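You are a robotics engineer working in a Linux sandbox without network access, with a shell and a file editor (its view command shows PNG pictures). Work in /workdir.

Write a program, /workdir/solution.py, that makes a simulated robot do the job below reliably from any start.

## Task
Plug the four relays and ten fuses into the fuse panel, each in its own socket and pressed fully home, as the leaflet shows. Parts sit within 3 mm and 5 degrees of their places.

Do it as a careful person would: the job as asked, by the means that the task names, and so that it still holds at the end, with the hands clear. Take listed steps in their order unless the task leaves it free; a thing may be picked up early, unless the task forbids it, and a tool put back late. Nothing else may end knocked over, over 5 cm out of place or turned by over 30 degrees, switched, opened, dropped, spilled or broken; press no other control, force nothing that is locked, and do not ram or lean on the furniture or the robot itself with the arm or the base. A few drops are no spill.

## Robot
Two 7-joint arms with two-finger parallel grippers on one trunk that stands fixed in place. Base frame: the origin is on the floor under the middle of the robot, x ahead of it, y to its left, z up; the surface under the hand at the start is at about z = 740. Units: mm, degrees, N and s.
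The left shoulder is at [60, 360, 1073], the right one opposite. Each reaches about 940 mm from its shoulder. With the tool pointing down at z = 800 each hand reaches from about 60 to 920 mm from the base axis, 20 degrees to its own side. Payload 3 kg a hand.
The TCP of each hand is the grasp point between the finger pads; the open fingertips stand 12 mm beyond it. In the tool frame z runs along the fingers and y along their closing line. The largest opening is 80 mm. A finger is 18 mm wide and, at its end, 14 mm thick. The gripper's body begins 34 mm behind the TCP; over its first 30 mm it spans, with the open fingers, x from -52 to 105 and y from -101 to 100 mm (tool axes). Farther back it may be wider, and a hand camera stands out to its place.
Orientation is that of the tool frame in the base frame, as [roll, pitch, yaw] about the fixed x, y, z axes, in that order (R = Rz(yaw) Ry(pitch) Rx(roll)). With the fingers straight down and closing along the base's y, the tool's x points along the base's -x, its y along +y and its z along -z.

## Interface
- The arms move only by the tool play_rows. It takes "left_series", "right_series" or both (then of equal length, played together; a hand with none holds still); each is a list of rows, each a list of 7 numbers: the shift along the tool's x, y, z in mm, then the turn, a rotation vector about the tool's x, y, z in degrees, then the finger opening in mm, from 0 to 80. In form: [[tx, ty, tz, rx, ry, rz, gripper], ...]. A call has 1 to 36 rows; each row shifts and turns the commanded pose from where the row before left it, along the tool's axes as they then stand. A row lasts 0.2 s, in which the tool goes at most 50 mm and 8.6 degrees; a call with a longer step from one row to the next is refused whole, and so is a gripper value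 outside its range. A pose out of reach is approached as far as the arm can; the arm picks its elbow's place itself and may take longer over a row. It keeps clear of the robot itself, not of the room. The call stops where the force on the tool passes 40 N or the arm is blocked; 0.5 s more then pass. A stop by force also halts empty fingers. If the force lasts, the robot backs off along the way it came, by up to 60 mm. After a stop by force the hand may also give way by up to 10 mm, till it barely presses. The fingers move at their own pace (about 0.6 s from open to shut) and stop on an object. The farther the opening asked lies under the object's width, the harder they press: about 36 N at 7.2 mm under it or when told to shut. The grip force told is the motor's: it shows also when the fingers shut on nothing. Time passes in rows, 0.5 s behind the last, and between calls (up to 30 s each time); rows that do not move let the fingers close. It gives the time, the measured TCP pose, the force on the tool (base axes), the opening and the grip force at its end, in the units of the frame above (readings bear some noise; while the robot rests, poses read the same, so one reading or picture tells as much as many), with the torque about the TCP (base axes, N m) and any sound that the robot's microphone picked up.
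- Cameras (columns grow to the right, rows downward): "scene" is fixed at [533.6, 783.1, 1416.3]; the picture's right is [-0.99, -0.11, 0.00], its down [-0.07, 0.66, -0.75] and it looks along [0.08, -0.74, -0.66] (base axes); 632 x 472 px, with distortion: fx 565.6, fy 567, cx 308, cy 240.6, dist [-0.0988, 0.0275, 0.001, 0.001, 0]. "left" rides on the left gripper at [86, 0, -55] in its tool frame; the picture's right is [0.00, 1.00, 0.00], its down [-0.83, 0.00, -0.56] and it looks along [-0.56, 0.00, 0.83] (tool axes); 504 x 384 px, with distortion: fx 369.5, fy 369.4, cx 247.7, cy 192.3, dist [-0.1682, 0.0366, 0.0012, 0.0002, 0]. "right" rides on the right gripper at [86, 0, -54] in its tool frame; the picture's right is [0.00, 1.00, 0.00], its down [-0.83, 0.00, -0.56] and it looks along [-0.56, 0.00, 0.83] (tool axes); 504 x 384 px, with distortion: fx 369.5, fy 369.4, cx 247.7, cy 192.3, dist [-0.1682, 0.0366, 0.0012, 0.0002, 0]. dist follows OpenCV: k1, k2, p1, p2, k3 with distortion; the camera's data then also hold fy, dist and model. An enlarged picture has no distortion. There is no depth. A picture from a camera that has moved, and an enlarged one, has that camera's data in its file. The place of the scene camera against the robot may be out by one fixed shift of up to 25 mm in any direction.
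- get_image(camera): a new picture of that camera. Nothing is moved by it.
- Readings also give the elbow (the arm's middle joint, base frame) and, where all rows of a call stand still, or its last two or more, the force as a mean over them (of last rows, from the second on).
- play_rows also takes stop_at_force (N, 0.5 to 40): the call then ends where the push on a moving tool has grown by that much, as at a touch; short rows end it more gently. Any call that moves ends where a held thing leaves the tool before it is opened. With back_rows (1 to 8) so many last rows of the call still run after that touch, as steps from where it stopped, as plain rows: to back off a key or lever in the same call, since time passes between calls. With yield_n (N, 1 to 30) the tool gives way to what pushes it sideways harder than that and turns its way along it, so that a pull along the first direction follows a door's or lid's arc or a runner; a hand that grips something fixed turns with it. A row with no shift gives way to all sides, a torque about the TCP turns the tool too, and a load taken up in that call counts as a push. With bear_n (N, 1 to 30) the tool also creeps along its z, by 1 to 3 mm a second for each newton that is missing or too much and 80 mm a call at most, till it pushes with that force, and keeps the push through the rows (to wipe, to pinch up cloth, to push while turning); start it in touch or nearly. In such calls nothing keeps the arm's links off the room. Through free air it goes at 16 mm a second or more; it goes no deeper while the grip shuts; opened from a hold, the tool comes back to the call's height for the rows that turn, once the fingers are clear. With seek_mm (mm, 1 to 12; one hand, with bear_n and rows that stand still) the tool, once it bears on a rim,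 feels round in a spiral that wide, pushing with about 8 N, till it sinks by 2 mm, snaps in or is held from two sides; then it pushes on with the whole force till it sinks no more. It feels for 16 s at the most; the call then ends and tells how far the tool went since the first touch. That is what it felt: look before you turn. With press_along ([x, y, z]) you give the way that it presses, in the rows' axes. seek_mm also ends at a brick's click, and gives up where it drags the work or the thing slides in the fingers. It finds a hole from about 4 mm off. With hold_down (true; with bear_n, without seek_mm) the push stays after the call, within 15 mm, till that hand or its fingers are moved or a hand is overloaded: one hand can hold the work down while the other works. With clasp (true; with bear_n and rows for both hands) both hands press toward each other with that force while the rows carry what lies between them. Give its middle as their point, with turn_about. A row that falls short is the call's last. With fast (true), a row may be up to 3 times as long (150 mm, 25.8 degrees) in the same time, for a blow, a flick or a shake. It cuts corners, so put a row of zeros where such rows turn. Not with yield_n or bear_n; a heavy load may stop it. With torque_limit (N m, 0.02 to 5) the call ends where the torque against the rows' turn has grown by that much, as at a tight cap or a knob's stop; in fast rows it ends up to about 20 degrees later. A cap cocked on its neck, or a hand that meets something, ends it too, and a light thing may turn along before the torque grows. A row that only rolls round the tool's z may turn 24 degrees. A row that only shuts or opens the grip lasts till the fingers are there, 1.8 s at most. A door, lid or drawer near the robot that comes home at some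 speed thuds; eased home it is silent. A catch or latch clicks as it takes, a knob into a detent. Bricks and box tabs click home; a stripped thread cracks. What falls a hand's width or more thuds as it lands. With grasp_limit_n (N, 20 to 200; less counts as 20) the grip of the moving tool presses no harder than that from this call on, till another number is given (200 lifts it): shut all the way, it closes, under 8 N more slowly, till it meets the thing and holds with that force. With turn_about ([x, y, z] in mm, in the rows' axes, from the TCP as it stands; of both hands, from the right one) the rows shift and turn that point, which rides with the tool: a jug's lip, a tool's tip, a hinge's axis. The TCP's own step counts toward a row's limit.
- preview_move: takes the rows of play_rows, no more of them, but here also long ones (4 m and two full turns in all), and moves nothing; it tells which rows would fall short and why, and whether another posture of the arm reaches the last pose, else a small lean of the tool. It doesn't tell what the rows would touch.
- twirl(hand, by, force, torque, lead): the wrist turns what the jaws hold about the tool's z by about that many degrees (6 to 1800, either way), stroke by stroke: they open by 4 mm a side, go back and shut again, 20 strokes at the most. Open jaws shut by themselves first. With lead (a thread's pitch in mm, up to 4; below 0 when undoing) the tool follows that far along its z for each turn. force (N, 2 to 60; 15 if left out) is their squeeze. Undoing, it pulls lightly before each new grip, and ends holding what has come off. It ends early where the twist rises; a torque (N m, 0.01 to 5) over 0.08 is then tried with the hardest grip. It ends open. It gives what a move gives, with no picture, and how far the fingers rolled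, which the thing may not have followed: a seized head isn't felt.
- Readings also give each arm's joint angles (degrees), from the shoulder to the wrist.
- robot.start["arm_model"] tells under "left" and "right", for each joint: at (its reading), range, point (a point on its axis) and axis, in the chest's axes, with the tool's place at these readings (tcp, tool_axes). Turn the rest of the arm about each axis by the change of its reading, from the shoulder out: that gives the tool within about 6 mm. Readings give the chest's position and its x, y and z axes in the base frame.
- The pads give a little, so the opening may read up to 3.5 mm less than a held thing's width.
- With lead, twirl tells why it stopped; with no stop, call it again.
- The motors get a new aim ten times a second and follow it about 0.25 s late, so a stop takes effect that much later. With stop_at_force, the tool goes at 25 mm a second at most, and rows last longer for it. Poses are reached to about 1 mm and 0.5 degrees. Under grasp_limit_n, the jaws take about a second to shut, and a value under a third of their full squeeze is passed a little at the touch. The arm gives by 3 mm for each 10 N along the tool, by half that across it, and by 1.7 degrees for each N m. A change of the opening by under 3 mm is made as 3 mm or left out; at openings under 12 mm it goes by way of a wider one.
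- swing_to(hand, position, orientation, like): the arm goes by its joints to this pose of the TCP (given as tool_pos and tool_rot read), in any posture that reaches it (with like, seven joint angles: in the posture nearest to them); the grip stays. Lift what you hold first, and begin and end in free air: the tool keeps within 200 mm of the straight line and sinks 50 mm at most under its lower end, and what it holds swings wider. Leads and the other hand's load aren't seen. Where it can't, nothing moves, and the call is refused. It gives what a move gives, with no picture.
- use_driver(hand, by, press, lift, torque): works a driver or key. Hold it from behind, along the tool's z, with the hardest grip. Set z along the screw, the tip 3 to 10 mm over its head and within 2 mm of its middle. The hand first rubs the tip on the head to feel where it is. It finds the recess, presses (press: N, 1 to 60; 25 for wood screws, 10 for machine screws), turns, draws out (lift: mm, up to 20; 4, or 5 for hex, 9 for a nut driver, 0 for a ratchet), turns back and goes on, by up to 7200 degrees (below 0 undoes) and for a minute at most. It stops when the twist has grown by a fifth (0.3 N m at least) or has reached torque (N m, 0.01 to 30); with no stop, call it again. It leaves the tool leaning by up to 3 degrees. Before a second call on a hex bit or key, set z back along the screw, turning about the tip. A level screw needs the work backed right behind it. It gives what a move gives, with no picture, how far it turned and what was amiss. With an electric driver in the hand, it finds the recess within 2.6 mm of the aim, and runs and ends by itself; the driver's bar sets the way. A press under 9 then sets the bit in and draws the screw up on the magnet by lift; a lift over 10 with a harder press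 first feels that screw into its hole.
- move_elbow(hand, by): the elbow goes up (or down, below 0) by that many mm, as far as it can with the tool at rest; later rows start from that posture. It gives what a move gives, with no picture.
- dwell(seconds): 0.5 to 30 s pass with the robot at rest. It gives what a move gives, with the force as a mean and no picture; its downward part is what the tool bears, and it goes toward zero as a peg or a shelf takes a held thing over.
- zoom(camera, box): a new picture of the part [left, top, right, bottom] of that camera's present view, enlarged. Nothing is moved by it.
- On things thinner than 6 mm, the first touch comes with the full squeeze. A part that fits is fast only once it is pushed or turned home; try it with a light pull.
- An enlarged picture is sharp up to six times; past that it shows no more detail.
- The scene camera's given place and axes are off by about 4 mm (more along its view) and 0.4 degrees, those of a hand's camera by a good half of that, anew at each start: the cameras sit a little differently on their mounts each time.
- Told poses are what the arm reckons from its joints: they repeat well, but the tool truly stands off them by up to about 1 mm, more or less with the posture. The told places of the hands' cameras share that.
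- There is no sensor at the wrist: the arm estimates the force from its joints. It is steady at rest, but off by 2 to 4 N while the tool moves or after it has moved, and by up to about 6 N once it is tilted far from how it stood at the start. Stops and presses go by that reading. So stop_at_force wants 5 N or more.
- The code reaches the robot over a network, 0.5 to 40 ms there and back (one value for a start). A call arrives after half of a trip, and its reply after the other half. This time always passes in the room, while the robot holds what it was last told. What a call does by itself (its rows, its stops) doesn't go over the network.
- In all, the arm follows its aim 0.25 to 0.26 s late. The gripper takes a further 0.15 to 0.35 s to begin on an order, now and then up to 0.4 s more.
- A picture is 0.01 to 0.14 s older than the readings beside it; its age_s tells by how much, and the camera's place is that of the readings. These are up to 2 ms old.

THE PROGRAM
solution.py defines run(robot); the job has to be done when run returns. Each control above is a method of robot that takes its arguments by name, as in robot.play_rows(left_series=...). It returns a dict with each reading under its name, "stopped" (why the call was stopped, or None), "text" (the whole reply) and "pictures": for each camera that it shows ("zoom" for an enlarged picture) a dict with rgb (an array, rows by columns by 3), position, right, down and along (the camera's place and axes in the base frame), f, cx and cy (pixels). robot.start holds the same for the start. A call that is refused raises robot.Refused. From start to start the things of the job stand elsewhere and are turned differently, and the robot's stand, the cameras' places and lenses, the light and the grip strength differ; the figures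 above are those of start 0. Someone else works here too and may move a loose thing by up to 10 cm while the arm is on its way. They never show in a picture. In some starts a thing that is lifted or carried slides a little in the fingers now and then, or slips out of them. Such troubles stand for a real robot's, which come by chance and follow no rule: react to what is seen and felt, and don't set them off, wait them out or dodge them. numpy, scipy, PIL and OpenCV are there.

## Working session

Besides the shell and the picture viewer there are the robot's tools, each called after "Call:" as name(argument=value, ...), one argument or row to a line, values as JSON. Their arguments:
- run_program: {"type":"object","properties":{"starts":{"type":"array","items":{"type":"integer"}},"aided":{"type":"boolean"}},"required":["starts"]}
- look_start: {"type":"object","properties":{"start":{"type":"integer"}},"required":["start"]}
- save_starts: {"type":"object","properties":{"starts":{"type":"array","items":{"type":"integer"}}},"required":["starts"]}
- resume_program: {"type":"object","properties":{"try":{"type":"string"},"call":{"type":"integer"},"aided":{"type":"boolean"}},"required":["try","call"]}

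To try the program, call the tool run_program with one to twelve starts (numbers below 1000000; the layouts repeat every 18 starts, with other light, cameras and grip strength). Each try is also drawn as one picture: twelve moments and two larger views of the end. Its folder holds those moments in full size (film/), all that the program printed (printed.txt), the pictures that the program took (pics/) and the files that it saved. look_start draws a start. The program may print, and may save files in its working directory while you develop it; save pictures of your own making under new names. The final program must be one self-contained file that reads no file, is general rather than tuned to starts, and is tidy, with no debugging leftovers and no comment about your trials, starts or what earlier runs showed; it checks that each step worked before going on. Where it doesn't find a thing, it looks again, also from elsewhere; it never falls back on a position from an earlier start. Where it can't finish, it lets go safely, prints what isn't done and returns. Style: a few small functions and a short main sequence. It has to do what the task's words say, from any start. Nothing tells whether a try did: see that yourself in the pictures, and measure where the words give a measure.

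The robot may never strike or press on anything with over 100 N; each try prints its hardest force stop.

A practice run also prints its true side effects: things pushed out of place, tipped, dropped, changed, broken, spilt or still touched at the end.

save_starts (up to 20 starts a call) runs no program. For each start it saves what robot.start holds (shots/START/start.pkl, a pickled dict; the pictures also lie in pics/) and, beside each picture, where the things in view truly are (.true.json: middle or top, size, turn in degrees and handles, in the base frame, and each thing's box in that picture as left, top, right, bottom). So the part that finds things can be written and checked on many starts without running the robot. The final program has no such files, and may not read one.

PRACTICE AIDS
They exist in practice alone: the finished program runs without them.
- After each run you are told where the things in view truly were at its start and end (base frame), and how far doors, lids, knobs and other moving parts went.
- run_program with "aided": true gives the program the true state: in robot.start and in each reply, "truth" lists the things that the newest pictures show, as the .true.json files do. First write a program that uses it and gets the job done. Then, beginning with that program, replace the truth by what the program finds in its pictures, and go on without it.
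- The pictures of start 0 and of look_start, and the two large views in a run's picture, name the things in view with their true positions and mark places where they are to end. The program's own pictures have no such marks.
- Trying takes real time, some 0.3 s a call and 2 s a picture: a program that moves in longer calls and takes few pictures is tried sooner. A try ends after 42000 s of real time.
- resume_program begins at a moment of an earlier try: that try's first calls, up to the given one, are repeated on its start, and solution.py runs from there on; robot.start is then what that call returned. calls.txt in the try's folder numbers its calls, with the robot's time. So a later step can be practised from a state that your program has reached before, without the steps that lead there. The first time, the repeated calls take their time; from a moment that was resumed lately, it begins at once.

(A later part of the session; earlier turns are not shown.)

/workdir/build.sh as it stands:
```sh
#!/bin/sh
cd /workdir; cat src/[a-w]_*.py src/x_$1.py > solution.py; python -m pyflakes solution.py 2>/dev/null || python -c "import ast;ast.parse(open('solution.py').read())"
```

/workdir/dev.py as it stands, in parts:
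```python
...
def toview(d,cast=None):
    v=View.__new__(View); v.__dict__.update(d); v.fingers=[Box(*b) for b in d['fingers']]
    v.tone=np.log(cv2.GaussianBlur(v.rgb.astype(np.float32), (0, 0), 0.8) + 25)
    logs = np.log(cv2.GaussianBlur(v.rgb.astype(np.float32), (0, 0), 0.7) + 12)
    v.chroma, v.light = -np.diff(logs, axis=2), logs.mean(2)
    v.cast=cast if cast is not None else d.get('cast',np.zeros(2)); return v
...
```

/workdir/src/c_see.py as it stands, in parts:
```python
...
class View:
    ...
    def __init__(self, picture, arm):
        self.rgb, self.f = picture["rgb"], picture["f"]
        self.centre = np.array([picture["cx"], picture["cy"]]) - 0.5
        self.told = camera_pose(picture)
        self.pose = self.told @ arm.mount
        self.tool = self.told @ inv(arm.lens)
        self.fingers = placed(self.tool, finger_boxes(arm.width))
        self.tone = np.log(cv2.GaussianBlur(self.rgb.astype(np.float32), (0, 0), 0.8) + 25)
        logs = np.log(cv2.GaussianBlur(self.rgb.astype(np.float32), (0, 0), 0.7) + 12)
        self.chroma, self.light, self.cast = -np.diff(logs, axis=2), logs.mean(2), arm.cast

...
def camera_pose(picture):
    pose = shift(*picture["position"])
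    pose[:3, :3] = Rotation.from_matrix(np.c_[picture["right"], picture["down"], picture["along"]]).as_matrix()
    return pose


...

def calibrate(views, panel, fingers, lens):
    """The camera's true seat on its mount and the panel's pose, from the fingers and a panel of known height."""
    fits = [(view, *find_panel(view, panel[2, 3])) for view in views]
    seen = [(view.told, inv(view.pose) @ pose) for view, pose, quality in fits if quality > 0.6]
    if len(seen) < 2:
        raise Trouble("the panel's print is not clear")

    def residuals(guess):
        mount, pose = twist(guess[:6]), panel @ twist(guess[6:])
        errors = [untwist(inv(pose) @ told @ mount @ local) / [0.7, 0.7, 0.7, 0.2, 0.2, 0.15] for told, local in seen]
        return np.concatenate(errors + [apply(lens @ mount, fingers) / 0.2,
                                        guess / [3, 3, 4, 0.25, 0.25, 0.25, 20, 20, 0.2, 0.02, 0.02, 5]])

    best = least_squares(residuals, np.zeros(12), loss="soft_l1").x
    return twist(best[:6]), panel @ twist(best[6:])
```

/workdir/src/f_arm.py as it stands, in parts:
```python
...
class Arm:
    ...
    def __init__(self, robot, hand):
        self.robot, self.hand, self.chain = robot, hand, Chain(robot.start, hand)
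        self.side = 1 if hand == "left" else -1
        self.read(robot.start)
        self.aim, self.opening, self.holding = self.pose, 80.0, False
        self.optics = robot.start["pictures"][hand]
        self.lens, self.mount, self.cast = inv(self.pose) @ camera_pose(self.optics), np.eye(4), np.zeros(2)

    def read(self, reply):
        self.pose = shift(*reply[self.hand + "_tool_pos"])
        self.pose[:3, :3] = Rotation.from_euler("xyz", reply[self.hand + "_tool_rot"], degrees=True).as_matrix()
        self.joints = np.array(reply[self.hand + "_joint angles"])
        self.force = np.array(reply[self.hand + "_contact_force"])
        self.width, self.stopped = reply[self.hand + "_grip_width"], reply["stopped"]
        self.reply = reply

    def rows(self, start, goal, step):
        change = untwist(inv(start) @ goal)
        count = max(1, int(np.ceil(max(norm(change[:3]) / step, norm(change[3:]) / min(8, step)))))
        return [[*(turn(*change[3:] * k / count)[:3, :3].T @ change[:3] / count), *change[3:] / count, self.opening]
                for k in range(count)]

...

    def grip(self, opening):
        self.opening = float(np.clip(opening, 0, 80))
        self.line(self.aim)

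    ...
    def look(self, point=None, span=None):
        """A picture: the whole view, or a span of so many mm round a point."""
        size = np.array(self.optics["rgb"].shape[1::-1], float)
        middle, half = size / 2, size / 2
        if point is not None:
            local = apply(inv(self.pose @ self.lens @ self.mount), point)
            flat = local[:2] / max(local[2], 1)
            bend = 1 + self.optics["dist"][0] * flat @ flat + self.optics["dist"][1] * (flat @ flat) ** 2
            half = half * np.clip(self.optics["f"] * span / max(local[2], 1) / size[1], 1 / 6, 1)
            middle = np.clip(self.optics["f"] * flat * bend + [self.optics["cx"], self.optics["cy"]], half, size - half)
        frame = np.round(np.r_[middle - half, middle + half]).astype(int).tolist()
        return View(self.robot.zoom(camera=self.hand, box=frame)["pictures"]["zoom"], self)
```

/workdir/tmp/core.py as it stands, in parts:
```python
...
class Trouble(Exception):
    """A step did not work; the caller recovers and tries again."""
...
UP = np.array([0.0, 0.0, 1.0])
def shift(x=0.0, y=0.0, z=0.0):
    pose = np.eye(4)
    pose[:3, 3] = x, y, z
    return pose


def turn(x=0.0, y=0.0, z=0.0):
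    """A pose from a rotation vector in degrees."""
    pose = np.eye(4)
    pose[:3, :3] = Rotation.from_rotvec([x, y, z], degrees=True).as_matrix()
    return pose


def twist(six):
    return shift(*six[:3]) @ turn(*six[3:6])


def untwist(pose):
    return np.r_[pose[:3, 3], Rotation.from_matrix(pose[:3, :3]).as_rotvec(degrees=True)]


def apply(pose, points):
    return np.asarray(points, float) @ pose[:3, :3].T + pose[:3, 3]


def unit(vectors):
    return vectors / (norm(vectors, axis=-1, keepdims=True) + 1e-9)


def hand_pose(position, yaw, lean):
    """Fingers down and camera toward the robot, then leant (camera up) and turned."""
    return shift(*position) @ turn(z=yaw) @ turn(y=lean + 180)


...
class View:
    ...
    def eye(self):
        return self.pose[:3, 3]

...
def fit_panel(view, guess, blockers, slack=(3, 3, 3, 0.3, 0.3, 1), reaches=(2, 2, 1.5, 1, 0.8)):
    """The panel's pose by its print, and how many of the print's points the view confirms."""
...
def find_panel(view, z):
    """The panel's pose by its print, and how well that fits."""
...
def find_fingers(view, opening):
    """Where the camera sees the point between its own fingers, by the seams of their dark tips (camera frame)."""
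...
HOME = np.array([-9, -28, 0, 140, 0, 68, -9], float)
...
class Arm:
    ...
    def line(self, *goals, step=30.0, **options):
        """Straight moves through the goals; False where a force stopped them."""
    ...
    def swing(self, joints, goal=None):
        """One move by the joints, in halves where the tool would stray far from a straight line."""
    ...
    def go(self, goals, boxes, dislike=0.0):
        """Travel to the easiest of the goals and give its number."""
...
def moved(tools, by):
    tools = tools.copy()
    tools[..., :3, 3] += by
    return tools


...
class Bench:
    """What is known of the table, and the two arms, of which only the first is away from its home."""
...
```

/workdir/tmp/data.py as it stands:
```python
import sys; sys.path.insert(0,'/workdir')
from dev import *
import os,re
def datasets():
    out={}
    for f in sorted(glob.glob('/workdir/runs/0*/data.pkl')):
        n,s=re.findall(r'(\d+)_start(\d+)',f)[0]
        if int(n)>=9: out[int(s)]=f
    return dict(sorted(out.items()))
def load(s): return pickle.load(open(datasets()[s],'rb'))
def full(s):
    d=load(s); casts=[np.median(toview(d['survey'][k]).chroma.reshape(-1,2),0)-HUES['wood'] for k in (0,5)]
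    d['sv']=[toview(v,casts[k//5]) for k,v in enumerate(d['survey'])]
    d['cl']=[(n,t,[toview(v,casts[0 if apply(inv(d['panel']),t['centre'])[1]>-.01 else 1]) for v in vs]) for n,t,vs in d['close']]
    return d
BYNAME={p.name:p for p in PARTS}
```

```bash
cd /workdir; export OMP_NUM_THREADS=1 OPENBLAS_NUM_THREADS=1; cat > tmp/t17.py <<'E'
import sys; sys.path.insert(0,'/workdir/tmp')
from data import *
TRUE={8:(585,100),12:(585,50),15:(685,0),2:(585,-50)}
for s in TRUE:
    D=pickle.load(open(f'/workdir/runs/015_start{s}/cal.pkl','rb'))
    for hand in ('right','left'):
        rec=D[hand]; A=[];b=[];Ar=[];br=[]
        R0=rec['lens'][:3,:3]
        for pose,j,v in rec['views']:
            A.append(np.hstack([pose[:3,:3],np.eye(3)])); b.append(v['told'][:3,3]-pose[:3,3])
            Ar.append(np.hstack([pose[:3,:3],np.eye(3)])); br.append(Rotation.from_matrix(v['told'][:3,:3]@(pose[:3,:3]@turn(y=-34)[:3,:3]@turn(z=90)[:3,:3]).T).as_rotvec(degrees=True))
        A=np.vstack(A);b=np.concatenate(b); x=np.linalg.lstsq(A,b,rcond=None)[0]
        Ar=np.vstack(Ar);br=np.concatenate(br); xr=np.linalg.lstsq(Ar,br,rcond=None)[0]
        print(s,hand,'m,e',x,'res',np.std(A@x-b).round(2),'rot',xr,np.std(Ar@xr-br).round(3),'z',rec['z'])
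        lens=shift(*x[:3])@turn(*xr[:3])@turn(y=-34)@turn(z=90)
        pose,width,v=rec['fingers']; v=toview(v); v.tool=pose; v.pose=pose@lens
        print('   fingers in tool',apply(lens,find_fingers(v,width)))
        for pose,j,v in rec['views']:
            v=toview(v); v.tool=pose; v.pose=pose@lens
            p,q=find_panel(v,790); p,_,_=fit_panel(v,p,[],(4,4,4,1.5,1.5,1),(1.5,1,1,.8,.6,.5))
            print('     ',np.round(pose[:3,0],1),untwist(p)-[*TRUE[s],790,0,0,0],round(q,2))
E
python tmp/t17.py
```

```text
8 right m,e [ 85.51   0.07 -54.62  -0.86   0.49  -0.97] res 0.14 rot [ 0.03 -0.2  -0.03  0.09 -0.03 -0.07] 0.027 z 790.4
   fingers in tool [-3.2  1.1 -0.4]
      [-0.9  0.   0.4] [ 2.1   0.75 -0.63 -0.15  0.23 -0.02] 1.0
      [-0.5  0.9  0.2] [ 1.55 -1.5  -0.35  0.15  0.19 -0.03] 1.0
      [-0.6 -0.8 -0. ] [ 0.3   2.76  0.57 -0.22  0.12 -0.12] 1.0
      [ 0. -1.  0.] [-1.26  3.    0.4  -0.24 -0.12 -0.06] 1.0
      [ 0.  -1.  -0.2] [-1.6   3.14  1.18 -0.28 -0.08 -0.07] 0.98
      [0.8 0.  0.6] [-2.52 -1.07 -1.24  0.14 -0.21  0.04] 1.0
      [0.2 0.  1. ] [-1.32 -0.31 -2.61  0.13 -0.28  0.14] 1.0
8 left m,e [ 85.49  -0.06 -54.51  -0.36  -1.07  -0.08] res 0.11 rot [-0.   -0.21 -0.    0.08 -0.04 -0.04] 0.025 z 790.4
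   fingers in tool [ 2.  -1.   0.5]
      [-0.9 -0.   0.4] [-1.42 -0.28  0.91  0.13 -0.27  0.31] 1.0
      [-0.5  0.9  0.2] [-1.83  1.47  0.29 -0.07 -0.01  0.27] 1.0
      [-0.6 -0.8  0. ] [-0.07 -1.87  0.32  0.15 -0.31  0.16] 1.0
      [ 0. -1.  0.] [ 1.07 -1.79  0.35  0.37 -0.18  0.19] 1.0
      [ 0.  -1.  -0.2] [ 1.11 -1.99 -0.01  0.35 -0.23  0.1 ] 0.98
      [ 0.  1. -0.] [-1.16  1.98 -0.02 -0.04  0.32  0.23] 1.0
      [ 0.8 -0.   0.6] [ 2.73  1.43  1.71  0.3  -0.1   0.37] 1.0
      [ 0.2 -0.   1. ] [ 1.88 -0.51  3.41 -0.35 -0.11  0.13] 1.0
12 right m,e [ 85.51  -0.2  -54.27   1.     0.04  -0.64] res 0.11 rot [-0.02 -0.23 -0.   -0.02  0.06  0.04] 0.025 z 791.0
   fingers in tool [-1.4 -0.8  0.4]
      [-0.9 -0.   0.4] [ 1.15 -0.21 -0.03  0.1  -0.22 -0.23] 1.0
      [-0.5  0.9  0.2] [ 0.32 -0.95  0.51  0.02 -0.27 -0.2 ] 1.0
      [-0.6 -0.8  0. ] [ 1.41  1.22  0.61  0.24 -0.03 -0.22] 1.0
      [ 0. -1. -0.] [ 0.56  2.19  0.72  0.21  0.17 -0.14] 1.0
      [ 0.  -1.  -0.2] [ 0.22  1.49  0.77  0.27  0.21 -0.03] 1.0
      [0.8 0.  0.6] [-1.34  1.23 -0.28  0.09  0.19 -0.22] 1.0
      [ 0.2 -0.   1. ] [-0.45  1.03 -1.02  0.2   0.03 -0.18] 1.0
12 left m,e [ 85.76  -0.12 -54.82  -0.54   1.01  -0.38] res 0.11 rot [-0.01 -0.22 -0.   -0.01  0.05  0.03] 0.027 z 790.5
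   fingers in tool [ 1.3  0.3 -0.1]
      [-0.9 -0.   0.4] [-1.12  0.62  1.27  0.11 -0.07  0.17] 1.0
      [-0.5  0.9  0.2] [ 0.01  1.56  1.32 -0.09 -0.09  0.31] 1.0
      [-0.6 -0.8  0. ] [-0.93 -0.41  0.8   0.05 -0.07  0.17] 1.0
      [ 0. -1.  0.] [-0.18 -1.35  0.7   0.11 -0.09  0.21] 1.0
      [ 0.  -1.  -0.2] [-0.22 -1.12  0.37  0.08 -0.    0.21] 1.0
      [-0.  1.  0.] [ 0.61  1.67  0.68 -0.09  0.02  0.2 ] 1.0
      [ 0.8 -0.   0.6] [ 1.86 -0.03  2.   -0.11 -0.07  0.28] 1.0
      [ 0.2 -0.   1. ] [ 0.28  0.21  1.95 -0.2   0.04  0.11] 1.0
15 right m,e [ 85.62  -0.08 -54.52   0.09  -1.34  -1.21] res 0.09 rot [-0.   -0.2   0.   -0.04  0.06 -0.  ] 0.029 z 790.2
   fingers in tool [ 1.  -0.1 -1.8]
      [-0.5  0.9  0.2] [ 0.   -0.03  2.27 -0.03 -0.17 -0.11] 1.0
      [-0.6 -0.8 -0. ] [-0.63 -1.46  2.13  0.09  0.02 -0.07] 1.0
      [ 0. -1. -0.] [-0.03 -1.53  2.06  0.02  0.13 -0.02] 1.0
      [-0.  -1.  -0.2] [ 0.16 -2.12  1.71 -0.04  0.09 -0.08] 1.0
      [0. 1. 0.] [-0.07  0.57  2.09 -0.07 -0.16 -0.04] 1.0
      [0.8 0.  0.6] [-0.22 -0.63  2.46 -0.06  0.04 -0.09] 1.0
      [0.2 0.  1. ] [-1.71 -0.64  1.65  0.   -0.04 -0.13] 1.0
15 left m,e [ 85.54   0.1  -54.36   1.19   0.68   0.09] res 0.15 rot [ 0.03 -0.22  0.01 -0.06  0.05  0.01] 0.024 z 789.9
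   fingers in tool [ 0.3  0.2 -2.1]
      [-0.5  0.9  0.2] [-0.4   0.38  2.27 -0.02  0.11 -0.11] 1.0
      [-0.6 -0.8  0. ] [-0.11 -0.32  2.04 -0.06 -0.15 -0.1 ] 1.0
      [ 0. -1.  0.] [ 0.05 -0.58  2.33  0.02 -0.16 -0.16] 1.0
      [-0.  1. -0.] [-0.16  0.79  1.99  0.07  0.16 -0.12] 1.0
      [ 0.8 -0.   0.6] [-1.03  0.32  2.12  0.22  0.08 -0.05] 1.0
      [ 0.2 -0.   1. ] [-2.13  0.28  0.61  0.2  -0.01  0.09] 0.99
2 right m,e [ 85.64  -0.09 -54.44   0.55  -1.32  -1.16] res 0.18 rot [-0.   -0.22 -0.02 -0.03 -0.05  0.02] 0.029 z 790.4
   fingers in tool [ 1.9 -1.1 -3.2]
      [-0.9 -0.   0.4] [-0.38 -1.97  4.25 -0.2  -0.07 -0.12] 1.0
      [-0.5  0.9  0.2] [-1.87  0.2   3.76 -0.11  0.01 -0.25] 1.0
      [-0.6 -0.8 -0. ] [-0.21 -2.79  3.77  0.03 -0.12 -0.27] 1.0
      [ 0. -1.  0.] [ 1.38 -2.39  3.49  0.06 -0.09 -0.13] 1.0
      [-0.  -1.  -0.2] [ 1.14 -2.85  3.08  0.11 -0.04 -0.28] 0.98
      [0. 1. 0.] [-1.24  1.58  3.64 -0.06  0.1  -0.21] 1.0
      [0.8 0.  0.6] [-0.39  1.04  4.01  0.24  0.1  -0.08] 1.0
      [0.2 0.  1. ] [-2.85  0.69  2.43  0.19  0.01  0.02] 1.0
2 left m,e [ 85.64  -0.1  -54.71   0.97   1.04  -0.28] res 0.1 rot [-0.01 -0.21 -0.02 -0.02 -0.07  0.02] 0.02 z 790.1
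   fingers in tool [-2.4  1.7  1.1]
      [-0.9 -0.   0.4] [ 1.82  1.6  -1.66 -0.15 -0.16 -0.03] 1.0
      [-0.5  0.9  0.2] [ 2.15 -1.18 -0.9  -0.22 -0.01 -0.08] 1.0
      [-0.6 -0.8 -0. ] [ 0.27  3.1  -0.66  0.11 -0.11 -0.09] 1.0
      [-0.  1.  0.] [ 1.31 -2.33 -0.91 -0.21  0.1  -0.08] 1.0
      [ 0.8 -0.   0.6] [-2.09 -0.94 -2.05  0.15  0.32 -0.  ] 1.0
      [ 0.2 -0.   1. ] [ 0.55 -0.75 -2.47  0.14  0.26  0.16] 1.0
```

```bash
cd /workdir; export OMP_NUM_THREADS=1 OPENBLAS_NUM_THREADS=1; python - <<'E'
import re
p='src/c_see.py'; s=open(p).read()
s=s.replace('''        self.told = camera_pose(picture)
        self.pose = self.told @ arm.mount
        self.tool = self.told @ inv(arm.lens)
''','''        self.tool, self.pose = arm.pose, arm.pose @ arm.lens
''')
a=s.index('def calibrate(')
s=s[:a]+'''def calibrate(views, panel, fingers, lens):
    """The camera's true pose on the tool and the panel's pose, from the fingers and a panel of known height."""
    fits = [(view, *find_panel(view, panel[2, 3])) for view in views]
    seen = [(view.tool, inv(view.pose) @ fit_panel(view, pose, [], (4, 4, 4, 1.5, 1.5, 1), (1.5, 1, 0.8, 0.6))[0])
            for view, pose, quality in fits if quality > 0.6]
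    if len(seen) < 2:
        raise Trouble("the panel's print is not clear")

    def residuals(guess):
        camera, pose = lens @ twist(guess[:6]), panel @ twist(guess[6:])
        errors = [untwist(inv(pose) @ tool @ camera @ local) / [0.5, 0.5, 0.5, 0.1, 0.1, 0.1] for tool, local in seen]
        return np.concatenate(errors + [apply(camera, fingers) / 0.15,
                                        guess / [3, 3, 4, 0.3, 0.3, 0.3, 20, 20, 0.3, 0.02, 0.02, 5]])

    best = least_squares(residuals, np.zeros(12), loss="soft_l1").x
    return lens @ twist(best[:6]), panel @ twist(best[6:])
'''
open(p,'w').write(s)
p='src/f_arm.py'; s=open(p).read()
s=s.replace("self.lens, self.mount, self.cast = inv(self.pose) @ camera_pose(self.optics), np.eye(4), np.zeros(2)","self.lens, self.cast = inv(self.pose) @ camera_pose(self.optics), np.zeros(2)")
s=s.replace("self.pose @ self.lens @ self.mount","self.pose @ self.lens")
open(p,'w').write(s)
E
cat > tmp/t17.py <<'E'
import sys; sys.path.insert(0,'/workdir/tmp')
from data import *
TRUE={8:(585,100),12:(585,50),15:(685,0),2:(585,-50)}
def tv(v,pose,lens):
    v=toview(v); v.tool=pose; v.pose=pose@lens; return v
for s in TRUE:
    D=pickle.load(open(f'/workdir/runs/015_start{s}/cal.pkl','rb'))
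    for hand in ('right','left'):
        rec=D[hand]; lens=rec['lens']
        pose,width,v=rec['fingers']; F=find_fingers(tv(v,pose,lens),width)
        panel=D['panel'].copy(); panel[2,3]=rec['z']
        l2,panel=calibrate([tv(v,pose,lens) for pose,j,v in rec['views'][:3]],panel,F,lens)
        print(s,hand,untwist(inv(lens)@l2),untwist(panel)-[*TRUE[s],790,0,0,0],apply(l2,F))
        for pose,j,v in rec['views']:
            v=tv(v,pose,l2)
            p,q=find_panel(v,790); p,_,_=fit_panel(v,p,[],(4,4,4,1.5,1.5,1),(1.5,1,1,.8,.6,.5))
            print('     ',np.round(pose[:3,0],1),untwist(p)-[*TRUE[s],790,0,0,0],round(q,2))
E
python tmp/t17.py
```

```text
8 right [-1.62 -1.86 -1.6  -0.16  0.07 -0.13] [-0.56  0.15  0.3  -0.    0.   -0.04] [-0.01 -0.   -0.02]
      [-0.9  0.   0.4] [-0.41 -0.1   0.28 -0.05  0.   -0.02] 1.0
      [-0.5  0.9  0.2] [-0.51  0.38 -0.11 -0.   -0.01 -0.01] 1.0
      [-0.6 -0.8 -0. ] [-0.76  0.17  0.34  0.02  0.04 -0.08] 1.0
      [ 0. -1.  0.] [-0.35  0.24  0.11 -0.01 -0.03 -0.03] 1.0
      [ 0.  -1.  -0.2] [-0.59  0.3   0.2  -0.05  0.   -0.02] 0.98
      [0.8 0.  0.6] [-0.15 -0.19  0.08  0.04  0.02  0.02] 1.0
      [0.2 0.  1. ] [-0.53  0.58  0.    0.08 -0.05  0.06] 1.0
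8 left [ 2.02  2.42  0.85  0.26 -0.05  0.19] [ 0.08  0.44  0.47  0.01 -0.    0.01] [-0.02  0.01  0.02]
      [-0.9 -0.   0.4] [ 0.19  0.71  0.56  0.12 -0.07  0.06] 1.0
      [-0.5  0.9  0.2] [-0.16  0.55  0.37  0.13  0.05  0.03] 1.0
      [-0.6 -0.8  0. ] [ 0.19 -0.    0.69  0.06 -0.11 -0.07] 1.0
      [ 0. -1.  0.] [ 0.05 -0.1   0.77  0.17 -0.09 -0.04] 1.0
      [ 0.  -1.  -0.2] [ 0.02 -0.32  0.81  0.15 -0.1  -0.11] 0.98
      [ 0.  1. -0.] [-0.15  0.3   0.4   0.16  0.23 -0.01] 1.0
      [ 0.8 -0.   0.6] [ 1.16  0.44  1.11  0.36 -0.3   0.12] 1.0
      [ 0.2 -0.   1. ] [ 1.13 -1.59  1.86 -0.14 -0.31 -0.  ] 1.0
12 right [ 0.81 -1.21 -2.14  0.05 -0.11 -0.1 ] [-0.15  0.39  1.    0.   -0.01 -0.14] [-0.04  0.   -0.01]
      [-0.9 -0.   0.4] [-0.3   0.28  0.98 -0.02 -0.05 -0.13] 1.0
      [-0.5  0.9  0.2] [-0.08  0.73  1.11  0.09 -0.07 -0.13] 1.0
      [-0.6 -0.8  0. ] [-0.08  0.2   0.91  0.02 -0.05 -0.18] 1.0
      [ 0. -1. -0.] [ 0.02  0.53  1.05  0.05  0.02 -0.1 ] 1.0
      [ 0.  -1.  -0.2] [-0.44 -0.07  1.01  0.11  0.06 -0.02] 1.0
      [0.8 0.  0.6] [-0.1   0.72  0.93  0.19  0.03 -0.1 ] 1.0
      [ 0.2 -0.   1. ] [-0.52  0.52  0.72  0.18 -0.13 -0.02] 1.0
12 left [-1.36  1.75  0.7   0.01 -0.08  0.15] [ 0.04  0.25  0.61 -0.   -0.    0.07] [-0.02  0.01  0.02]
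      [-0.9 -0.   0.4] [-0.18  0.17  0.62  0.04  0.01  0.04] 1.0
      [-0.5  0.9  0.2] [ 0.14  0.4   0.94 -0.04 -0.02  0.16] 1.0
      [-0.6 -0.8  0. ] [ 0.14  0.17  0.6  -0.02 -0.03  0.02] 1.0
      [ 0. -1.  0.] [ 0.23 -0.17  0.53  0.03 -0.09  0.06] 1.0
      [ 0.  -1.  -0.2] [ 0.08  0.07  0.46 -0.    0.02  0.06] 1.0
      [-0.  1.  0.] [ 0.2   0.51  0.51 -0.02  0.03  0.05] 1.0
      [ 0.8 -0.   0.6] [ 1.02  0.41  1.2  -0.02 -0.14  0.16] 1.0
      [ 0.2 -0.   1. ] [ 0.24  0.6   0.78 -0.05 -0.04  0.1 ] 1.0
15 right [ 1.53  0.52  0.99 -0.02 -0.03 -0.01] [ 0.09 -0.68  0.22 -0.   -0.   -0.11] [-0.01 -0.01  0.  ]
      [-0.5  0.9  0.2] [ 0.15 -0.6   0.25 -0.04 -0.04 -0.14] 1.0
      [-0.6 -0.8 -0. ] [ 0.07 -0.86  0.24 -0.02 -0.03 -0.12] 1.0
      [ 0. -1. -0.] [ 0.06 -0.59  0.19 -0.04  0.01 -0.07] 1.0
      [-0.  -1.  -0.2] [ 0.13 -0.86  0.12 -0.1  -0.02 -0.15] 1.0
      [0. 1. 0.] [-0.17 -0.36  0.22 -0.01 -0.05 -0.09] 1.0
      [0.8 0.  0.6] [ 0.08 -0.5   0.4   0.06 -0.02 -0.07] 1.0
      [0.2 0.  1. ] [-0.03 -0.52  0.44  0.07 -0.1  -0.03] 1.0
15 left [-0.91 -1.93  1.39 -0.08  0.13  0.1 ] [-0.08  0.11  0.01  0.   -0.   -0.13] [-0.05  0.02  0.02]
      [-0.5  0.9  0.2] [-0.25  0.4   0.15  0.05 -0.01 -0.14] 1.0
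      [-0.6 -0.8  0. ] [ 0.05  0.09 -0.04  0.03 -0.04 -0.1 ] 1.0
      [ 0. -1.  0.] [-0.04 -0.17  0.24  0.02 -0.02 -0.16] 1.0
      [-0.  1. -0.] [-0.07  0.37 -0.1   0.07  0.02 -0.12] 1.0
      [ 0.8 -0.   0.6] [-0.2   0.19  0.15  0.1   0.08 -0.13] 1.0
      [ 0.2 -0.   1. ] [-0.15  0.15 -0.17  0.18 -0.01 -0.05] 0.99
2 right [ 1.78 -0.34  2.49  0.1   0.16 -0.09] [-0.14 -0.4   0.43 -0.   -0.   -0.04] [-0.03 -0.01 -0.  ]
      [-0.9 -0.   0.4] [-0.19 -0.54  0.58 -0.04 -0.    0.03] 1.0
      [-0.5  0.9  0.2] [-0.05 -0.09  0.27  0.01 -0.05 -0.07] 1.0
      [-0.6 -0.8 -0. ] [-0.18 -0.53  0.52  0.03 -0.02 -0.08] 1.0
      [ 0. -1.  0.] [ 0.03 -0.62  0.26 -0.01 -0.01  0.07] 1.0
      [-0.  -1.  -0.2] [ 0.02 -0.39  0.25  0.04  0.   -0.07] 0.98
      [0. 1. 0.] [ 0.08 -0.18  0.41  0.01  0.03 -0.02] 1.0
      [0.8 0.  0.6] [-0.03 -0.34  0.33  0.06  0.03  0.04] 1.0
      [0.2 0.  1. ] [ 0.01 -0.62  0.13 -0.02 -0.06 -0.02] 1.0
2 left [-3.02 -1.73 -2.97  0.26  0.12 -0.04] [-0.39  0.18  0.21 -0.    0.    0.09] [-0.04  0.01  0.02]
      [-0.9 -0.   0.4] [-0.35  0.15  0.31 -0.03 -0.    0.1 ] 1.0
      [-0.5  0.9  0.2] [-0.42  0.36  0.44 -0.04 -0.01  0.08] 1.0
      [-0.6 -0.8 -0. ] [-0.41  0.02  0.18  0.02  0.03  0.08] 1.0
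      [-0.  1.  0.] [-0.23  0.39  0.01 -0.05  0.05  0.09] 1.0
      [ 0.8 -0.   0.6] [-0.29  0.54  0.22  0.01  0.17  0.11] 1.0
      [ 0.2 -0.   1. ] [ 0.12  0.79  0.41 -0.04  0.1   0.14] 1.0
```

```bash
cd /workdir; cat tmp/t11.py; grep probe runs/014_start8/printed.txt | cut -c1-130 | sed -n '1,15p;34,48p'; grep -n "orange maxi" -A8 runs/014_start12/printed.txt | cut -c1-150 | head -20
```

```text
import sys; sys.path.insert(0,'/workdir/tmp')
from data import *
from multiprocessing import Pool
R=pickle.load(open('/workdir/tmp/poses.pkl','rb')); T=pickle.load(open('/workdir/tmp/truths.pkl','rb'))
def fixed(s):
    panel,tr=T[s]; b=placed(panel,HOUSING+PLATE+BOLTS+TABLE+WALLS+CABLE)
    t=tr['leaflet']; b+=placed(shift(*t['centre'])@turn(z=t['yaw']+90)@shift(-96.5,0,-133),LEAFLET)
    for n in HOLDERS: t=tr[n]; b+=placed(shift(*t['centre'])@turn(z=t['yaw']+90)@shift(z=-9),HOLDERS[n])
    return b
def settle(shape,pose,panel):
    k=np.abs(pose[2,:3]).argmax()
    if abs(pose[2,k])>.995:
        lo=lowest(shape,pose)-panel[2,3]; pose=shift(z=(-50 if lo<-47 else -44)-lo)@pose
    return pose
def job(s):
    class Rb: start=pickle.load(open(f'/workdir/shots/{s}/start.pkl','rb'))
    arms=[Arm(Rb,'right'),Arm(Rb,'left')]; panel=T[s][0]; fx=fixed(s); out=[]
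    P={n:settle(BYNAME[n].shape,p,panel) for ss,n,p in R if ss==s}
    for part in PARTS:
        if part.name not in P: out.append(f'{s} {part.name} missing'); continue
        boxes=fx+sum((placed(p,BYNAME[n].shape.boxes) for n,p in P.items() if n!=part.name),[])
        pose=P[part.name]; t0=time.time(); txt=f'{s} {part.name} {apply(inv(panel),pose[:3,3]).round()} up{pose[2,:3].round(1)}'; odd=False
        try:
            op=grasps(part.shape,pose,boxes)
            if op is None or op.costs[0]>2.5: op=grasps(part.shape,pose,boxes,(0,-10,10,-20,20)); txt+=' askew'
            t1=time.time()
            if op is None: raise Trouble('no grasp')
            pairs=pairings(op,pose,stages(part.shape,panel,boxes),boxes,panel[2,3]+.2); t2=time.time()
            pl=reachable(arms,op,pose,pairs,boxes); t3=time.time()
            if pl is None: txt+=f' NO STAGE n={len(op.tools)} best {op.costs[0]:.1f} kind {op.kinds[0]} pairs {len(pairs)}'; odd=True
            else:
                k=[i for i in range(len(op.tools)) if np.allclose(op.tools[i],pl.tool)][0]
                txt+=f' {pl.arm.hand[0]} kind {op.kinds[k]} cost {op.costs[k]:.1f} play {pl.play} y {apply(inv(panel),pl.goal[:3,3])[1]:.0f}'
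                odd|=op.costs[k]>1.6
                op=grasps(part.shape,pl.goal,boxes)
                pairs=pairings(op,pl.goal,[(panel@part.socket@turn(z=t),0) for t in part.shape.turns],boxes,panel[2,3]+3)
                p2=reachable(arms,op,pl.goal,pairs,boxes)
                if p2 is None: txt+=f' NO INSERT {len(pairs)}'; odd=True
                else:
                    k=[i for i in range(len(op.tools)) if np.allclose(op.tools[i],p2.tool)][0]; e=p2.goal@inv(pl.goal)@p2.tool
                    txt+=f' | {p2.arm.hand[0]} kind {op.kinds[k]} cost {op.costs[k]:.1f} cam {e[:2,0].round(1)} tip {tip_level(e,20)-panel[2,3]:.1f}'
                    odd|=op.costs[k]>1.3 or e[1,0]>0 or op.kinds[k]%1000!=80
            txt+=f' t {t1-t0:.1f} {t2-t1:.1f} {t3-t2:.1f} {time.time()-t3:.1f}'
        except Trouble as e: txt+=' '+str(e); odd=True
        if odd or len(sys.argv)>1: out.append(txt)
        P[part.name]=panel@part.socket
    return out
if __name__=='__main__':
    for o in Pool(2).imap(job,[int(a) for a in sys.argv[1:]] or range(18)): print('\n'.join(o),flush=True)
 probe (0, -1.6) [ 0.84 -1.85] [ 0.94 -1.35] depth 0.41 True [-0.4 -1.   0.8]
 probe (0, -1.2) [-0.66 -1.74] [ 0.14 -0.45] depth 3.31 True [ 2.2 -0.2  0.4]
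 probe (0, -0.8) [ 0.01 -0.95] [ 0.12 -0.45] depth 3.81 True [ 1.7 -1.9 -1.3]
 probe (0, -0.4) [ 0.62 -0.55] [ 0.32 -0.35] depth 2.61 True [-0.4 -1.1  1. ]
 probe (0, 0.4) [-0.18  0.75] [0.42 0.15] depth 0.71 True [ 0.6 -0.2  0.4]
 probe (0, 0.8) [-0.38  1.15] [0.12 0.45] depth 0.61 True [-1.7 -1.4  1. ]
 probe (0, 1.2) [0.02 0.35] [ 0.22 -0.28] depth 3.51 True [ 0.1 -1.   0.9]
 probe (0, 1.6) [0.02 1.95] [0.32 2.15] depth 0.11 True [ 0.3 -3.7 -0.5]
 probe (-1.6, 0) [-1.98  0.46] [-1.88  0.06] depth 0.31 True [ 0.3 -1.3 -1.3]
 probe (-1.2, 0) [-1.28  0.96] [-0.98  0.86] depth 0.41 True [ 1.1 -1.8  0.1]
 probe (-0.8, 0) [-0.18 -0.25] [ 0.32 -0.35] depth 3.31 True [ 0.4 -3.5 -2.9]
 probe (0.8, 0) [ 1.42 -0.25] [0.72 0.05] depth 0.81 True [-0.3 -2.4 -0.3]
 probe (1.2, 0) [ 1.62 -0.45] [ 2.12 -0.15] depth 0.31 True [ 0.7 -1.5 -0.8]
 probe (1.6, 0) [ 1.82 -0.05] [2.52 0.25] depth 0.31 True [ 0.6 -1.1  3. ]
 probe (0, 0) [ 0.52 -0.35] [ 0.32 -0.35] depth 2.31 True [0.2 0.4 0.2]
 probe (0, -1.2) [-1.2  -1.14] [-1.21 -1.24] depth 1.04 True [ 0.1 -0.7  2.4]
 probe (0, -0.8) [-0.51 -1.24] [-1.11 -1.04] depth 1.24 True [ 0.2 -0.5  0. ]
 probe (0, -0.4) [-0.61 -0.54] [-0.91 -0.04] depth 0.84 True [ 0.4 -0.8  0.2]
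 probe (0, 0.4) [ 0.39 -0.04] [-0.01 -0.04] depth 0.64 True [ 1.1  0.1 -0.7]
 probe (0, 0.8) [-0.11  0.56] [-0.71  0.56] depth -0.06 True [ 1.3 -1.1 -1.3]
 probe (0, 1.2) [0.19 0.86] [-0.21  0.66] depth 0.84 True [ 0.8 -1.  -2.9]
 probe (0, 1.6) [-0.5   1.86] [-0.6   1.66] depth 0.74 True [0.8 0.  0.9]
 probe (-1.6, 0) [-2.11  0.63] [-2.01  0.46] depth -0.26 True [ 0.  -1.5  0.6]
 probe (-1.2, 0) [-1.31  0.43] [-1.71  0.46] depth 0.34 True [ 1.6 -1.8 -0.2]
 probe (-0.8, 0) [-1.31 -0.24] [-1.31 -0.18] depth 0.72 True [ 0.2 -1.4 -1.2]
 probe (0.8, 0) [ 1.89 -0.14] [ 0.49 -0.75] depth 0.64 True [ 0.5 -0.6 -0.8]
 probe (1.2, 0) [0.79 0.42] [0.73 0.45] depth 0.44 True [ 1.3 -1.  -0.2]
 probe (1.6, 0) [1.49 0.16] [1.39 0.15] depth 0.14 True [ 0.6 -1.7  0. ]
 probe (0, 0) [-0.51 -0.64] [-0.71 -0.34] depth -0.16 True [0.8 0.  1.7]
 probe (0, 0) [-0.69 -0.35] [-0.93 -0.36] depth 1.23 True [ 1.6 -0.5  1. ]
31: bear [ 3.5  -0.65  8.26 -0.29 -0.51  0.2 ] [-0.8  4.4 28.1] None {'stopped': None, 'time': 155.3, 'truth': [{'name': 'black relay', 'centre': [621
32- opened [ 0.1  0.4 -0.3] [0.6 1.3 0.7]
33-inspect green relay [499.63  30.18 757.86 -87.37 -43.13  38.81] 1.53 0.641631
34-pick green relay right lean 60.0 moved [ 2.45 -0.6   0.  ] -2.67 0.9 0.62379944
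35- touch False True [-0.69  0.25  2.99] [-0.7  0.9 -0.6]
36- shut 28.0 27.9 [-0.59  0.65  3.09] [-1.3  0.   0.9] [   3.47   -0.     25.01  106.86 -107.37  -33.17]
37- lifted 28.0 None
38- ref True [0.24 3.27 0.66] [-0.4  1.   0. ] [-0.19  0.25 -0.  ]
39- sight panel [ 1.29 -1.39 -0.12  0.    0.   -0.33] 0.8936727 73 part [ 1.88  0.95 -0.69 -6.34 -0.34 -0.39] 0.17 0.51265335
--
41: bear [ 2.36 -1.54  0.57 -2.09 -0.21 -0.44] [-0.5  3.4  1.2] stopped in row 8 (right hand): the force on the tool passed its limit at 60 N (the rea
42- opened [0.8 0.3 2.5] [-0.3  1.8 -1.1]
43-inspect blue maxi fuse [ 345.77  -97.44  745.69   20.3  -116.54 -116.54] 1.86 1.0
44-pick blue maxi fuse left lean 0.0 moved [-1.66 -0.34  0.03] 0.19 1.81 0.84824735
45- touch True True [ 0.32  0.28 -0.51] [0.4 0.4 0.7]
46- shut 28.3 28.9 [ 0.22  0.18 -0.51] [0.5 0.1 0.9] [-12.32   0.     7.84 -69.28  69.35 -69.47]
47- lifted 28.3 None
48- put True [ 0.45 -0.19  0.15] [1.1 0.8 2.1] 28.3
49- opened [ 0.45 -0.09  0.  ] [1.2 0.6 2.1]
--
```

```bash
cd /workdir; cat > src/x_stick.py <<'E'

def run(robot):
    np.set_printoptions(precision=2,suppress=True,linewidth=200)
    bench=Bench(robot); bench.arms[1].swing(HOME)
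    a=bench.arms[0]; rng=np.random.default_rng(0)
    for place,yaw in (((620,-40,850),90),((700,60,850),90)):
        goal=hand_pose(place,yaw,-10)
        a.go([goal],[])
        for name in ('plain4','plain10','dither','vdither','slow10'):
            E=[]
            for k in range(8):
                t=moved(goal,np.r_[rng.uniform(-1,1,2),0])
                a.line(moved(goal,np.r_[rng.uniform(-4,4,2),3]),step=5)
                if name=='plain4': a.line(moved(t,4*UP),t,step=3,stop_at_force=10)
                if name=='plain10': a.line(moved(t,10*UP),t,step=3,stop_at_force=10)
                if name=='slow10': a.line(moved(t,10*UP),t,step=1,stop_at_force=10)
                if name=='dither':
                    a.line(*[moved(t,[r*np.cos(i*np.pi/2),r*np.sin(i*np.pi/2),4]) for i,r in enumerate(np.linspace(2.5,0,16))]); a.line(t,step=3,stop_at_force=10)
                if name=='vdither':
                    a.line(*[moved(t,[r*np.cos(i*np.pi/2),r*np.sin(i*np.pi/2),8-i*.4]) for i,r in enumerate(np.linspace(2.,0,16))]); a.line(t,step=3,stop_at_force=10)
                E.append((a.pose-t)[:3,3])
            print(place,name,np.mean(E,0),np.std(E,0),np.array(E)[:,0],np.array(E)[:,1])
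E
./build.sh stick
```

```text
(no output)
```

Call:
run_program(
  starts=[8,15],
)

```text
start 8: the program ran to its end; ended at 329 s after 195 calls; force stops 0; side effects: none; picture: runs/016_start8/film.png
truly, at the start (base frame, mm): black relay middle [580.0, 471.0, 754.0], turned 147.0 degrees; green relay middle [390.0, 239.0, 754.0], turned 24.0 degrees; grey relay middle [719.0, 278.0, 754.0], turned 79.0 degrees; yellow relay middle [690.0, 479.0, 754.0], turned -63.0 degrees; blue maxi fuse middle [706.0, -67.0, 744.0], turned 175.0 degrees; orange maxi fuse middle [743.0, -167.0, 744.0], turned -8.0 degrees; green maxi fuse middle [648.0, -290.0, 744.0], turned -157.0 degrees; red maxi fuse middle [452.0, -292.0, 744.0], turned 101.0 degrees; yellow blade fuse middle [666.0, -147.0, 743.0], turned 166.0 degrees; red blade fuse middle [392.0, -83.0, 743.0], turned -104.0 degrees; green blade fuse middle [459.0, -220.0, 743.0], turned -84.0 degrees; brown blade fuse middle [459.0, -49.0, 743.0], turned 66.0 degrees; purple blade fuse middle [417.0, 50.0, 743.0], turned -146.0 degrees; fuse holder middle [585.0, -175.0, 749.0], turned -90.0 degrees; relay holder middle [585.0, 355.0, 749.0], turned -90.0 degrees; leaflet middle [860.0, 213.0, 873.0], turned -89.0 degrees
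truly, at the end (base frame, mm): black relay middle [580.0, 471.0, 754.0], turned 147.0 degrees; green relay middle [390.0, 239.0, 754.0], turned 24.0 degrees; grey relay middle [719.0, 278.0, 754.0], turned 79.0 degrees; yellow relay middle [690.0, 479.0, 754.0], turned -63.0 degrees; blue maxi fuse middle [706.0, -67.0, 744.0], turned 175.0 degrees; orange maxi fuse middle [743.0, -167.0, 744.0], turned -8.0 degrees; green maxi fuse middle [648.0, -290.0, 744.0], turned -157.0 degrees; red maxi fuse middle [452.0, -292.0, 744.0], turned 101.0 degrees; yellow blade fuse middle [666.0, -147.0, 743.0], turned 166.0 degrees; red blade fuse middle [392.0, -83.0, 743.0], turned -104.0 degrees; green blade fuse middle [459.0, -220.0, 743.0], turned -84.0 degrees; brown blade fuse middle [459.0, -49.0, 743.0], turned 66.0 degrees; purple blade fuse middle [417.0, 50.0, 743.0], turned -146.0 degrees; leaflet middle [860.0, 213.0, 873.0], turned -89.0 degrees; fuse holder middle [585.0, -175.0, 749.0], turned -90.0 degrees; relay holder middle [585.0, 355.0, 749.0], turned -90.0 degrees
(620, -40, 850) plain4 [ 0.24  0.65 -0.05] [0.16 0.4  0.28] [ 0.23 -0.03  0.21  0.49  0.47  0.14  0.27  0.13] [0.06 0.27 0.83 1.13 0.12 0.95 0.83 1.  ]
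(620, -40, 850) plain10 [ 0.26  1.4  -0.65] [0.26 0.37 0.34] [-0.17  0.43  0.06  0.02  0.53  0.55  0.2   0.49] [0.96 1.22 1.06 1.32 1.33 1.28 1.91 2.1 ]
(620, -40, 850) dither [ 0.47  2.04 -1.07] [0.29 0.28 0.24] [0.3  0.37 0.02 0.26 0.68 0.97 0.37 0.77] [1.76 1.89 2.19 1.51 2.31 2.33 2.04 2.27]
(620, -40, 850) vdither [ 0.45 -0.02 -0.51] [0.2  0.23 0.27] [0.2  0.34 0.27 0.82 0.66 0.34 0.61 0.38] [-0.25 -0.26 -0.08  0.04  0.27 -0.33  0.14  0.32]
(620, -40, 850) slow10 [ 0.44 -0.42 -0.79] [0.26 0.67 0.89] [0.55 0.38 0.16 0.39 0.89 0.07 0.74 0.31] [-0.58 -0.32 -0.65 -0.39 -1.32 -1.26  0.49  0.65]
(700, 60, 850) plain4 [-0.    0.5  -0.33] [0.29 0.23 0.23] [-0.46 -0.25 -0.06 -0.23  0.16  0.48  0.07  0.28] [0.34 0.58 0.28 0.13 0.48 0.81 0.57 0.84]
(700, 60, 850) plain10 [-0.33  1.08 -1.41] [0.25 0.45 0.47] [-0.25 -0.21 -0.14 -0.36  0.   -0.73 -0.25 -0.73] [0.42 0.45 0.82 1.1  1.31 1.35 1.46 1.75]
(700, 60, 850) dither [ 0.65  0.04 -0.46] [0.34 0.79 0.5 ] [0.06 1.15 0.69 0.41 0.33 0.67 0.87 1.01] [ 1.93 -0.74 -0.68 -0.12  0.07  0.29 -0.37 -0.06]
(700, 60, 850) vdither [ 0.79  0.72 -0.32] [0.16 0.39 0.2 ] [0.94 0.6  0.98 0.99 0.62 0.61 0.89 0.67] [0.03 0.76 0.47 0.4  0.99 1.15 1.29 0.7 ]
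(700, 60, 850) slow10 [ 0.96 -0.43 -1.2 ] [0.21 0.66 0.66] [0.66 1.05 0.95 0.61 0.96 1.21 0.99 1.25] [ 0.91 -0.06 -0.37  0.03 -0.95 -0.9  -1.18 -0.96]

start 15: the program ran to its end; ended at 333 s after 195 calls; force stops 0; side effects: none; picture: runs/016_start15/film.png
truly, at the start (base frame, mm): black relay middle [531.0, 356.0, 754.0], turned -16.0 degrees; green relay middle [544.0, 122.0, 754.0], turned 120.0 degrees; grey relay middle [583.0, 196.0, 754.0], turned -75.0 degrees; yellow relay middle [843.0, 323.0, 754.0], turned -105.0 degrees; blue maxi fuse middle [530.0, -191.0, 744.0], turned 1.0 degrees; orange maxi fuse middle [528.0, 27.0, 744.0], turned 75.0 degrees; green maxi fuse middle [564.0, -297.0, 744.0], turned -12.0 degrees; red maxi fuse middle [860.0, -264.0, 744.0], turned 44.0 degrees; yellow blade fuse middle [797.0, -231.0, 743.0], turned 79.0 degrees; red blade fuse middle [610.0, 86.0, 749.0], turned 178.0 degrees; green blade fuse middle [794.0, -99.0, 743.0], turned -96.0 degrees; brown blade fuse middle [638.0, -389.0, 743.0], turned 169.0 degrees; blue blade fuse middle [494.0, -31.0, 743.0], turned 151.0 degrees; purple blade fuse middle [560.0, -77.0, 743.0], turned 76.0 degrees; fuse holder middle [685.0, -275.0, 749.0], turned -90.0 degrees; relay holder middle [685.0, 255.0, 749.0], turned -90.0 degrees
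truly, at the end (base frame, mm): black relay middle [531.0, 356.0, 754.0], turned -16.0 degrees; green relay middle [544.0, 122.0, 754.0], turned 120.0 degrees; grey relay middle [583.0, 196.0, 754.0], turned -75.0 degrees; yellow relay middle [843.0, 323.0, 754.0], turned -105.0 degrees; orange maxi fuse middle [528.0, 27.0, 744.0], turned 75.0 degrees; red maxi fuse middle [860.0, -264.0, 744.0], turned 44.0 degrees; yellow blade fuse middle [797.0, -231.0, 743.0], turned 79.0 degrees; red blade fuse middle [610.0, 86.0, 749.0], turned 178.0 degrees; green blade fuse middle [794.0, -99.0, 743.0], turned -96.0 degrees; brown blade fuse middle [638.0, -389.0, 743.0], turned 169.0 degrees; blue blade fuse middle [494.0, -31.0, 743.0], turned 151.0 degrees; relay holder middle [685.0, 255.0, 749.0], turned -90.0 degrees; leaflet middle [937.0, 27.0, 873.0], turned -88.0 degrees; fuse holder middle [685.0, -275.0, 749.0], turned -90.0 degrees
(620, -40, 850) plain4 [0.16 0.49 0.1 ] [0.12 0.26 0.2 ] [ 0.13  0.17  0.21  0.29  0.37 -0.06  0.07  0.13] [-0.04  0.17  0.53  0.53  0.62  0.75  0.63  0.7 ]
(620, -40, 850) plain10 [ 0.26  1.31 -0.56] [0.18 0.42 0.32] [ 0.13  0.43  0.16  0.32  0.63  0.25 -0.    0.19] [0.66 0.72 1.16 1.42 1.63 1.48 1.41 2.  ]
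(620, -40, 850) dither [ 0.42  2.1  -1.03] [0.19 0.36 0.14] [0.2  0.57 0.82 0.46 0.38 0.37 0.17 0.37] [1.76 1.69 2.49 1.61 2.31 2.63 2.14 2.17]
(620, -40, 850) vdither [ 0.47  1.24 -0.24] [0.3  1.13 0.99] [0.2  0.24 0.27 0.82 0.26 0.34 0.51 1.08] [2.45 2.94 2.52 0.04 0.07 0.67 0.24 1.02]
(620, -40, 850) slow10 [ 0.36 -0.65 -0.76] [0.37 0.72 0.76] [ 0.85  0.68  0.46  0.69  0.39  0.17 -0.06 -0.29] [ 0.02 -0.02  0.05  0.11 -0.82 -1.46 -1.41 -1.65]
(700, 60, 850) plain4 [ 0.09  0.43 -0.39] [0.12 0.32 0.28] [-0.06  0.05  0.24  0.17  0.06  0.18  0.17 -0.12] [ 0.44  0.08 -0.12  0.33  0.58  0.41  0.97  0.74]
(700, 60, 850) plain10 [-0.24  1.13 -1.29] [0.17 0.43 0.48] [-0.25 -0.01 -0.24 -0.36 -0.2  -0.13 -0.15 -0.63] [0.92 0.25 1.02 1.2  1.01 1.35 1.76 1.55]
(700, 60, 850) dither [-0.15  1.6  -1.51] [0.37 0.85 1.1 ] [-0.64 -0.05 -0.41  0.21 -0.67 -0.23  0.27  0.31] [1.83 1.96 2.62 2.08 1.97 1.99 0.03 0.34]
(700, 60, 850) vdither [0.44 0.66 0.34] [0.17 0.2  0.36] [0.24 0.7  0.38 0.49 0.72 0.31 0.29 0.37] [0.63 0.86 0.47 0.4  0.59 0.85 0.49 1.  ]
(700, 60, 850) slow10 [ 0.18 -0.25 -0.61] [0.45 1.02 0.72] [-0.54  0.05 -0.25 -0.09  0.36  0.41  0.89  0.65] [ 1.81  0.64  0.03 -0.07 -0.75 -1.   -1.28 -1.36]
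```

```bash
cd /workdir; python - <<'E'
p='src/f_arm.py'; s=open(p).read()
a=s.index('    def rows('); b=s.index('    def grip(')
s=s[:a]+'''    def rows(self, goal, step):
        """Rows that take the aim to the goal; the robot reads them in tenths."""
        start, change = self.aim, untwist(inv(self.aim) @ goal)
        count = max(1, int(np.ceil(max(norm(change[:3]) / step, norm(change[3:]) / min(8, step)))))
        for k in range(1, count + 1):
            row = np.round(untwist(inv(self.aim) @ start @ twist(change * k / count)), 1)
            self.aim = self.aim @ twist(row)
            yield [*row.tolist(), self.opening]

    def line(self, *goals, step=30.0, **options):
        """Straight moves through the goals; False where a force stopped them."""
        way = unit(goals[-1][:3, 3] - ((self.aim,) + goals)[-2][:3, 3])
        rows = [row for goal in goals for row in self.rows(goal, step)]
        for first in range(0, len(rows), 36):
            self.read(self.robot.play_rows(**{self.hand + "_series": rows[first:first + 36]}, **options))
            if self.stopped:
                self.aim = shift(*way * ((self.pose[:3, 3] - self.aim[:3, 3]) @ way)) @ self.aim
                break
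        off = untwist(inv(self.aim) @ self.pose)
        if norm(off[:3]) > 2.5 + 0.4 * norm(self.force) or norm(off[3:]) > 4:
            self.aim = self.pose
        return not self.stopped

'''+s[b:]
open(p,'w').write(s)
E
cat > src/x_stick.py <<'E'

def run(robot):
    np.set_printoptions(precision=2,suppress=True,linewidth=200)
    bench=Bench(robot); bench.arms[1].swing(HOME)
    a=bench.arms[0]; rng=np.random.default_rng(0)
    a.go([hand_pose((660,-40,850),90,-10)],[]); a.grip(20)
    for z in (850,803):
        goal=hand_pose((660,-40,z),90,-10)
        for name in ('plain4','plain10','slow4'):
            E=[]
            for k in range(8):
                t=moved(goal,np.r_[rng.uniform(-1,1,2),-4])
                a.line(moved(a.aim,5*UP),moved(goal,np.r_[rng.uniform(-4,4,2),3]),step=5)
                if name=='plain4': a.line(moved(t,8*UP),t,step=3,stop_at_force=8)
                if name=='plain10': a.line(moved(t,14*UP),t,step=3,stop_at_force=8)
                if name=='slow4': a.line(moved(t,8*UP),t,step=1,stop_at_force=8)
                E.append((a.pose-t)[:3,3])
            print(z,name,np.mean(E,0),np.std(E,0),np.array(E)[:,0],np.array(E)[:,1])
    print(a.stopped,a.force)
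    a.line(moved(a.aim,50*UP))
E
./build.sh stick
```

```text
(no output)
```

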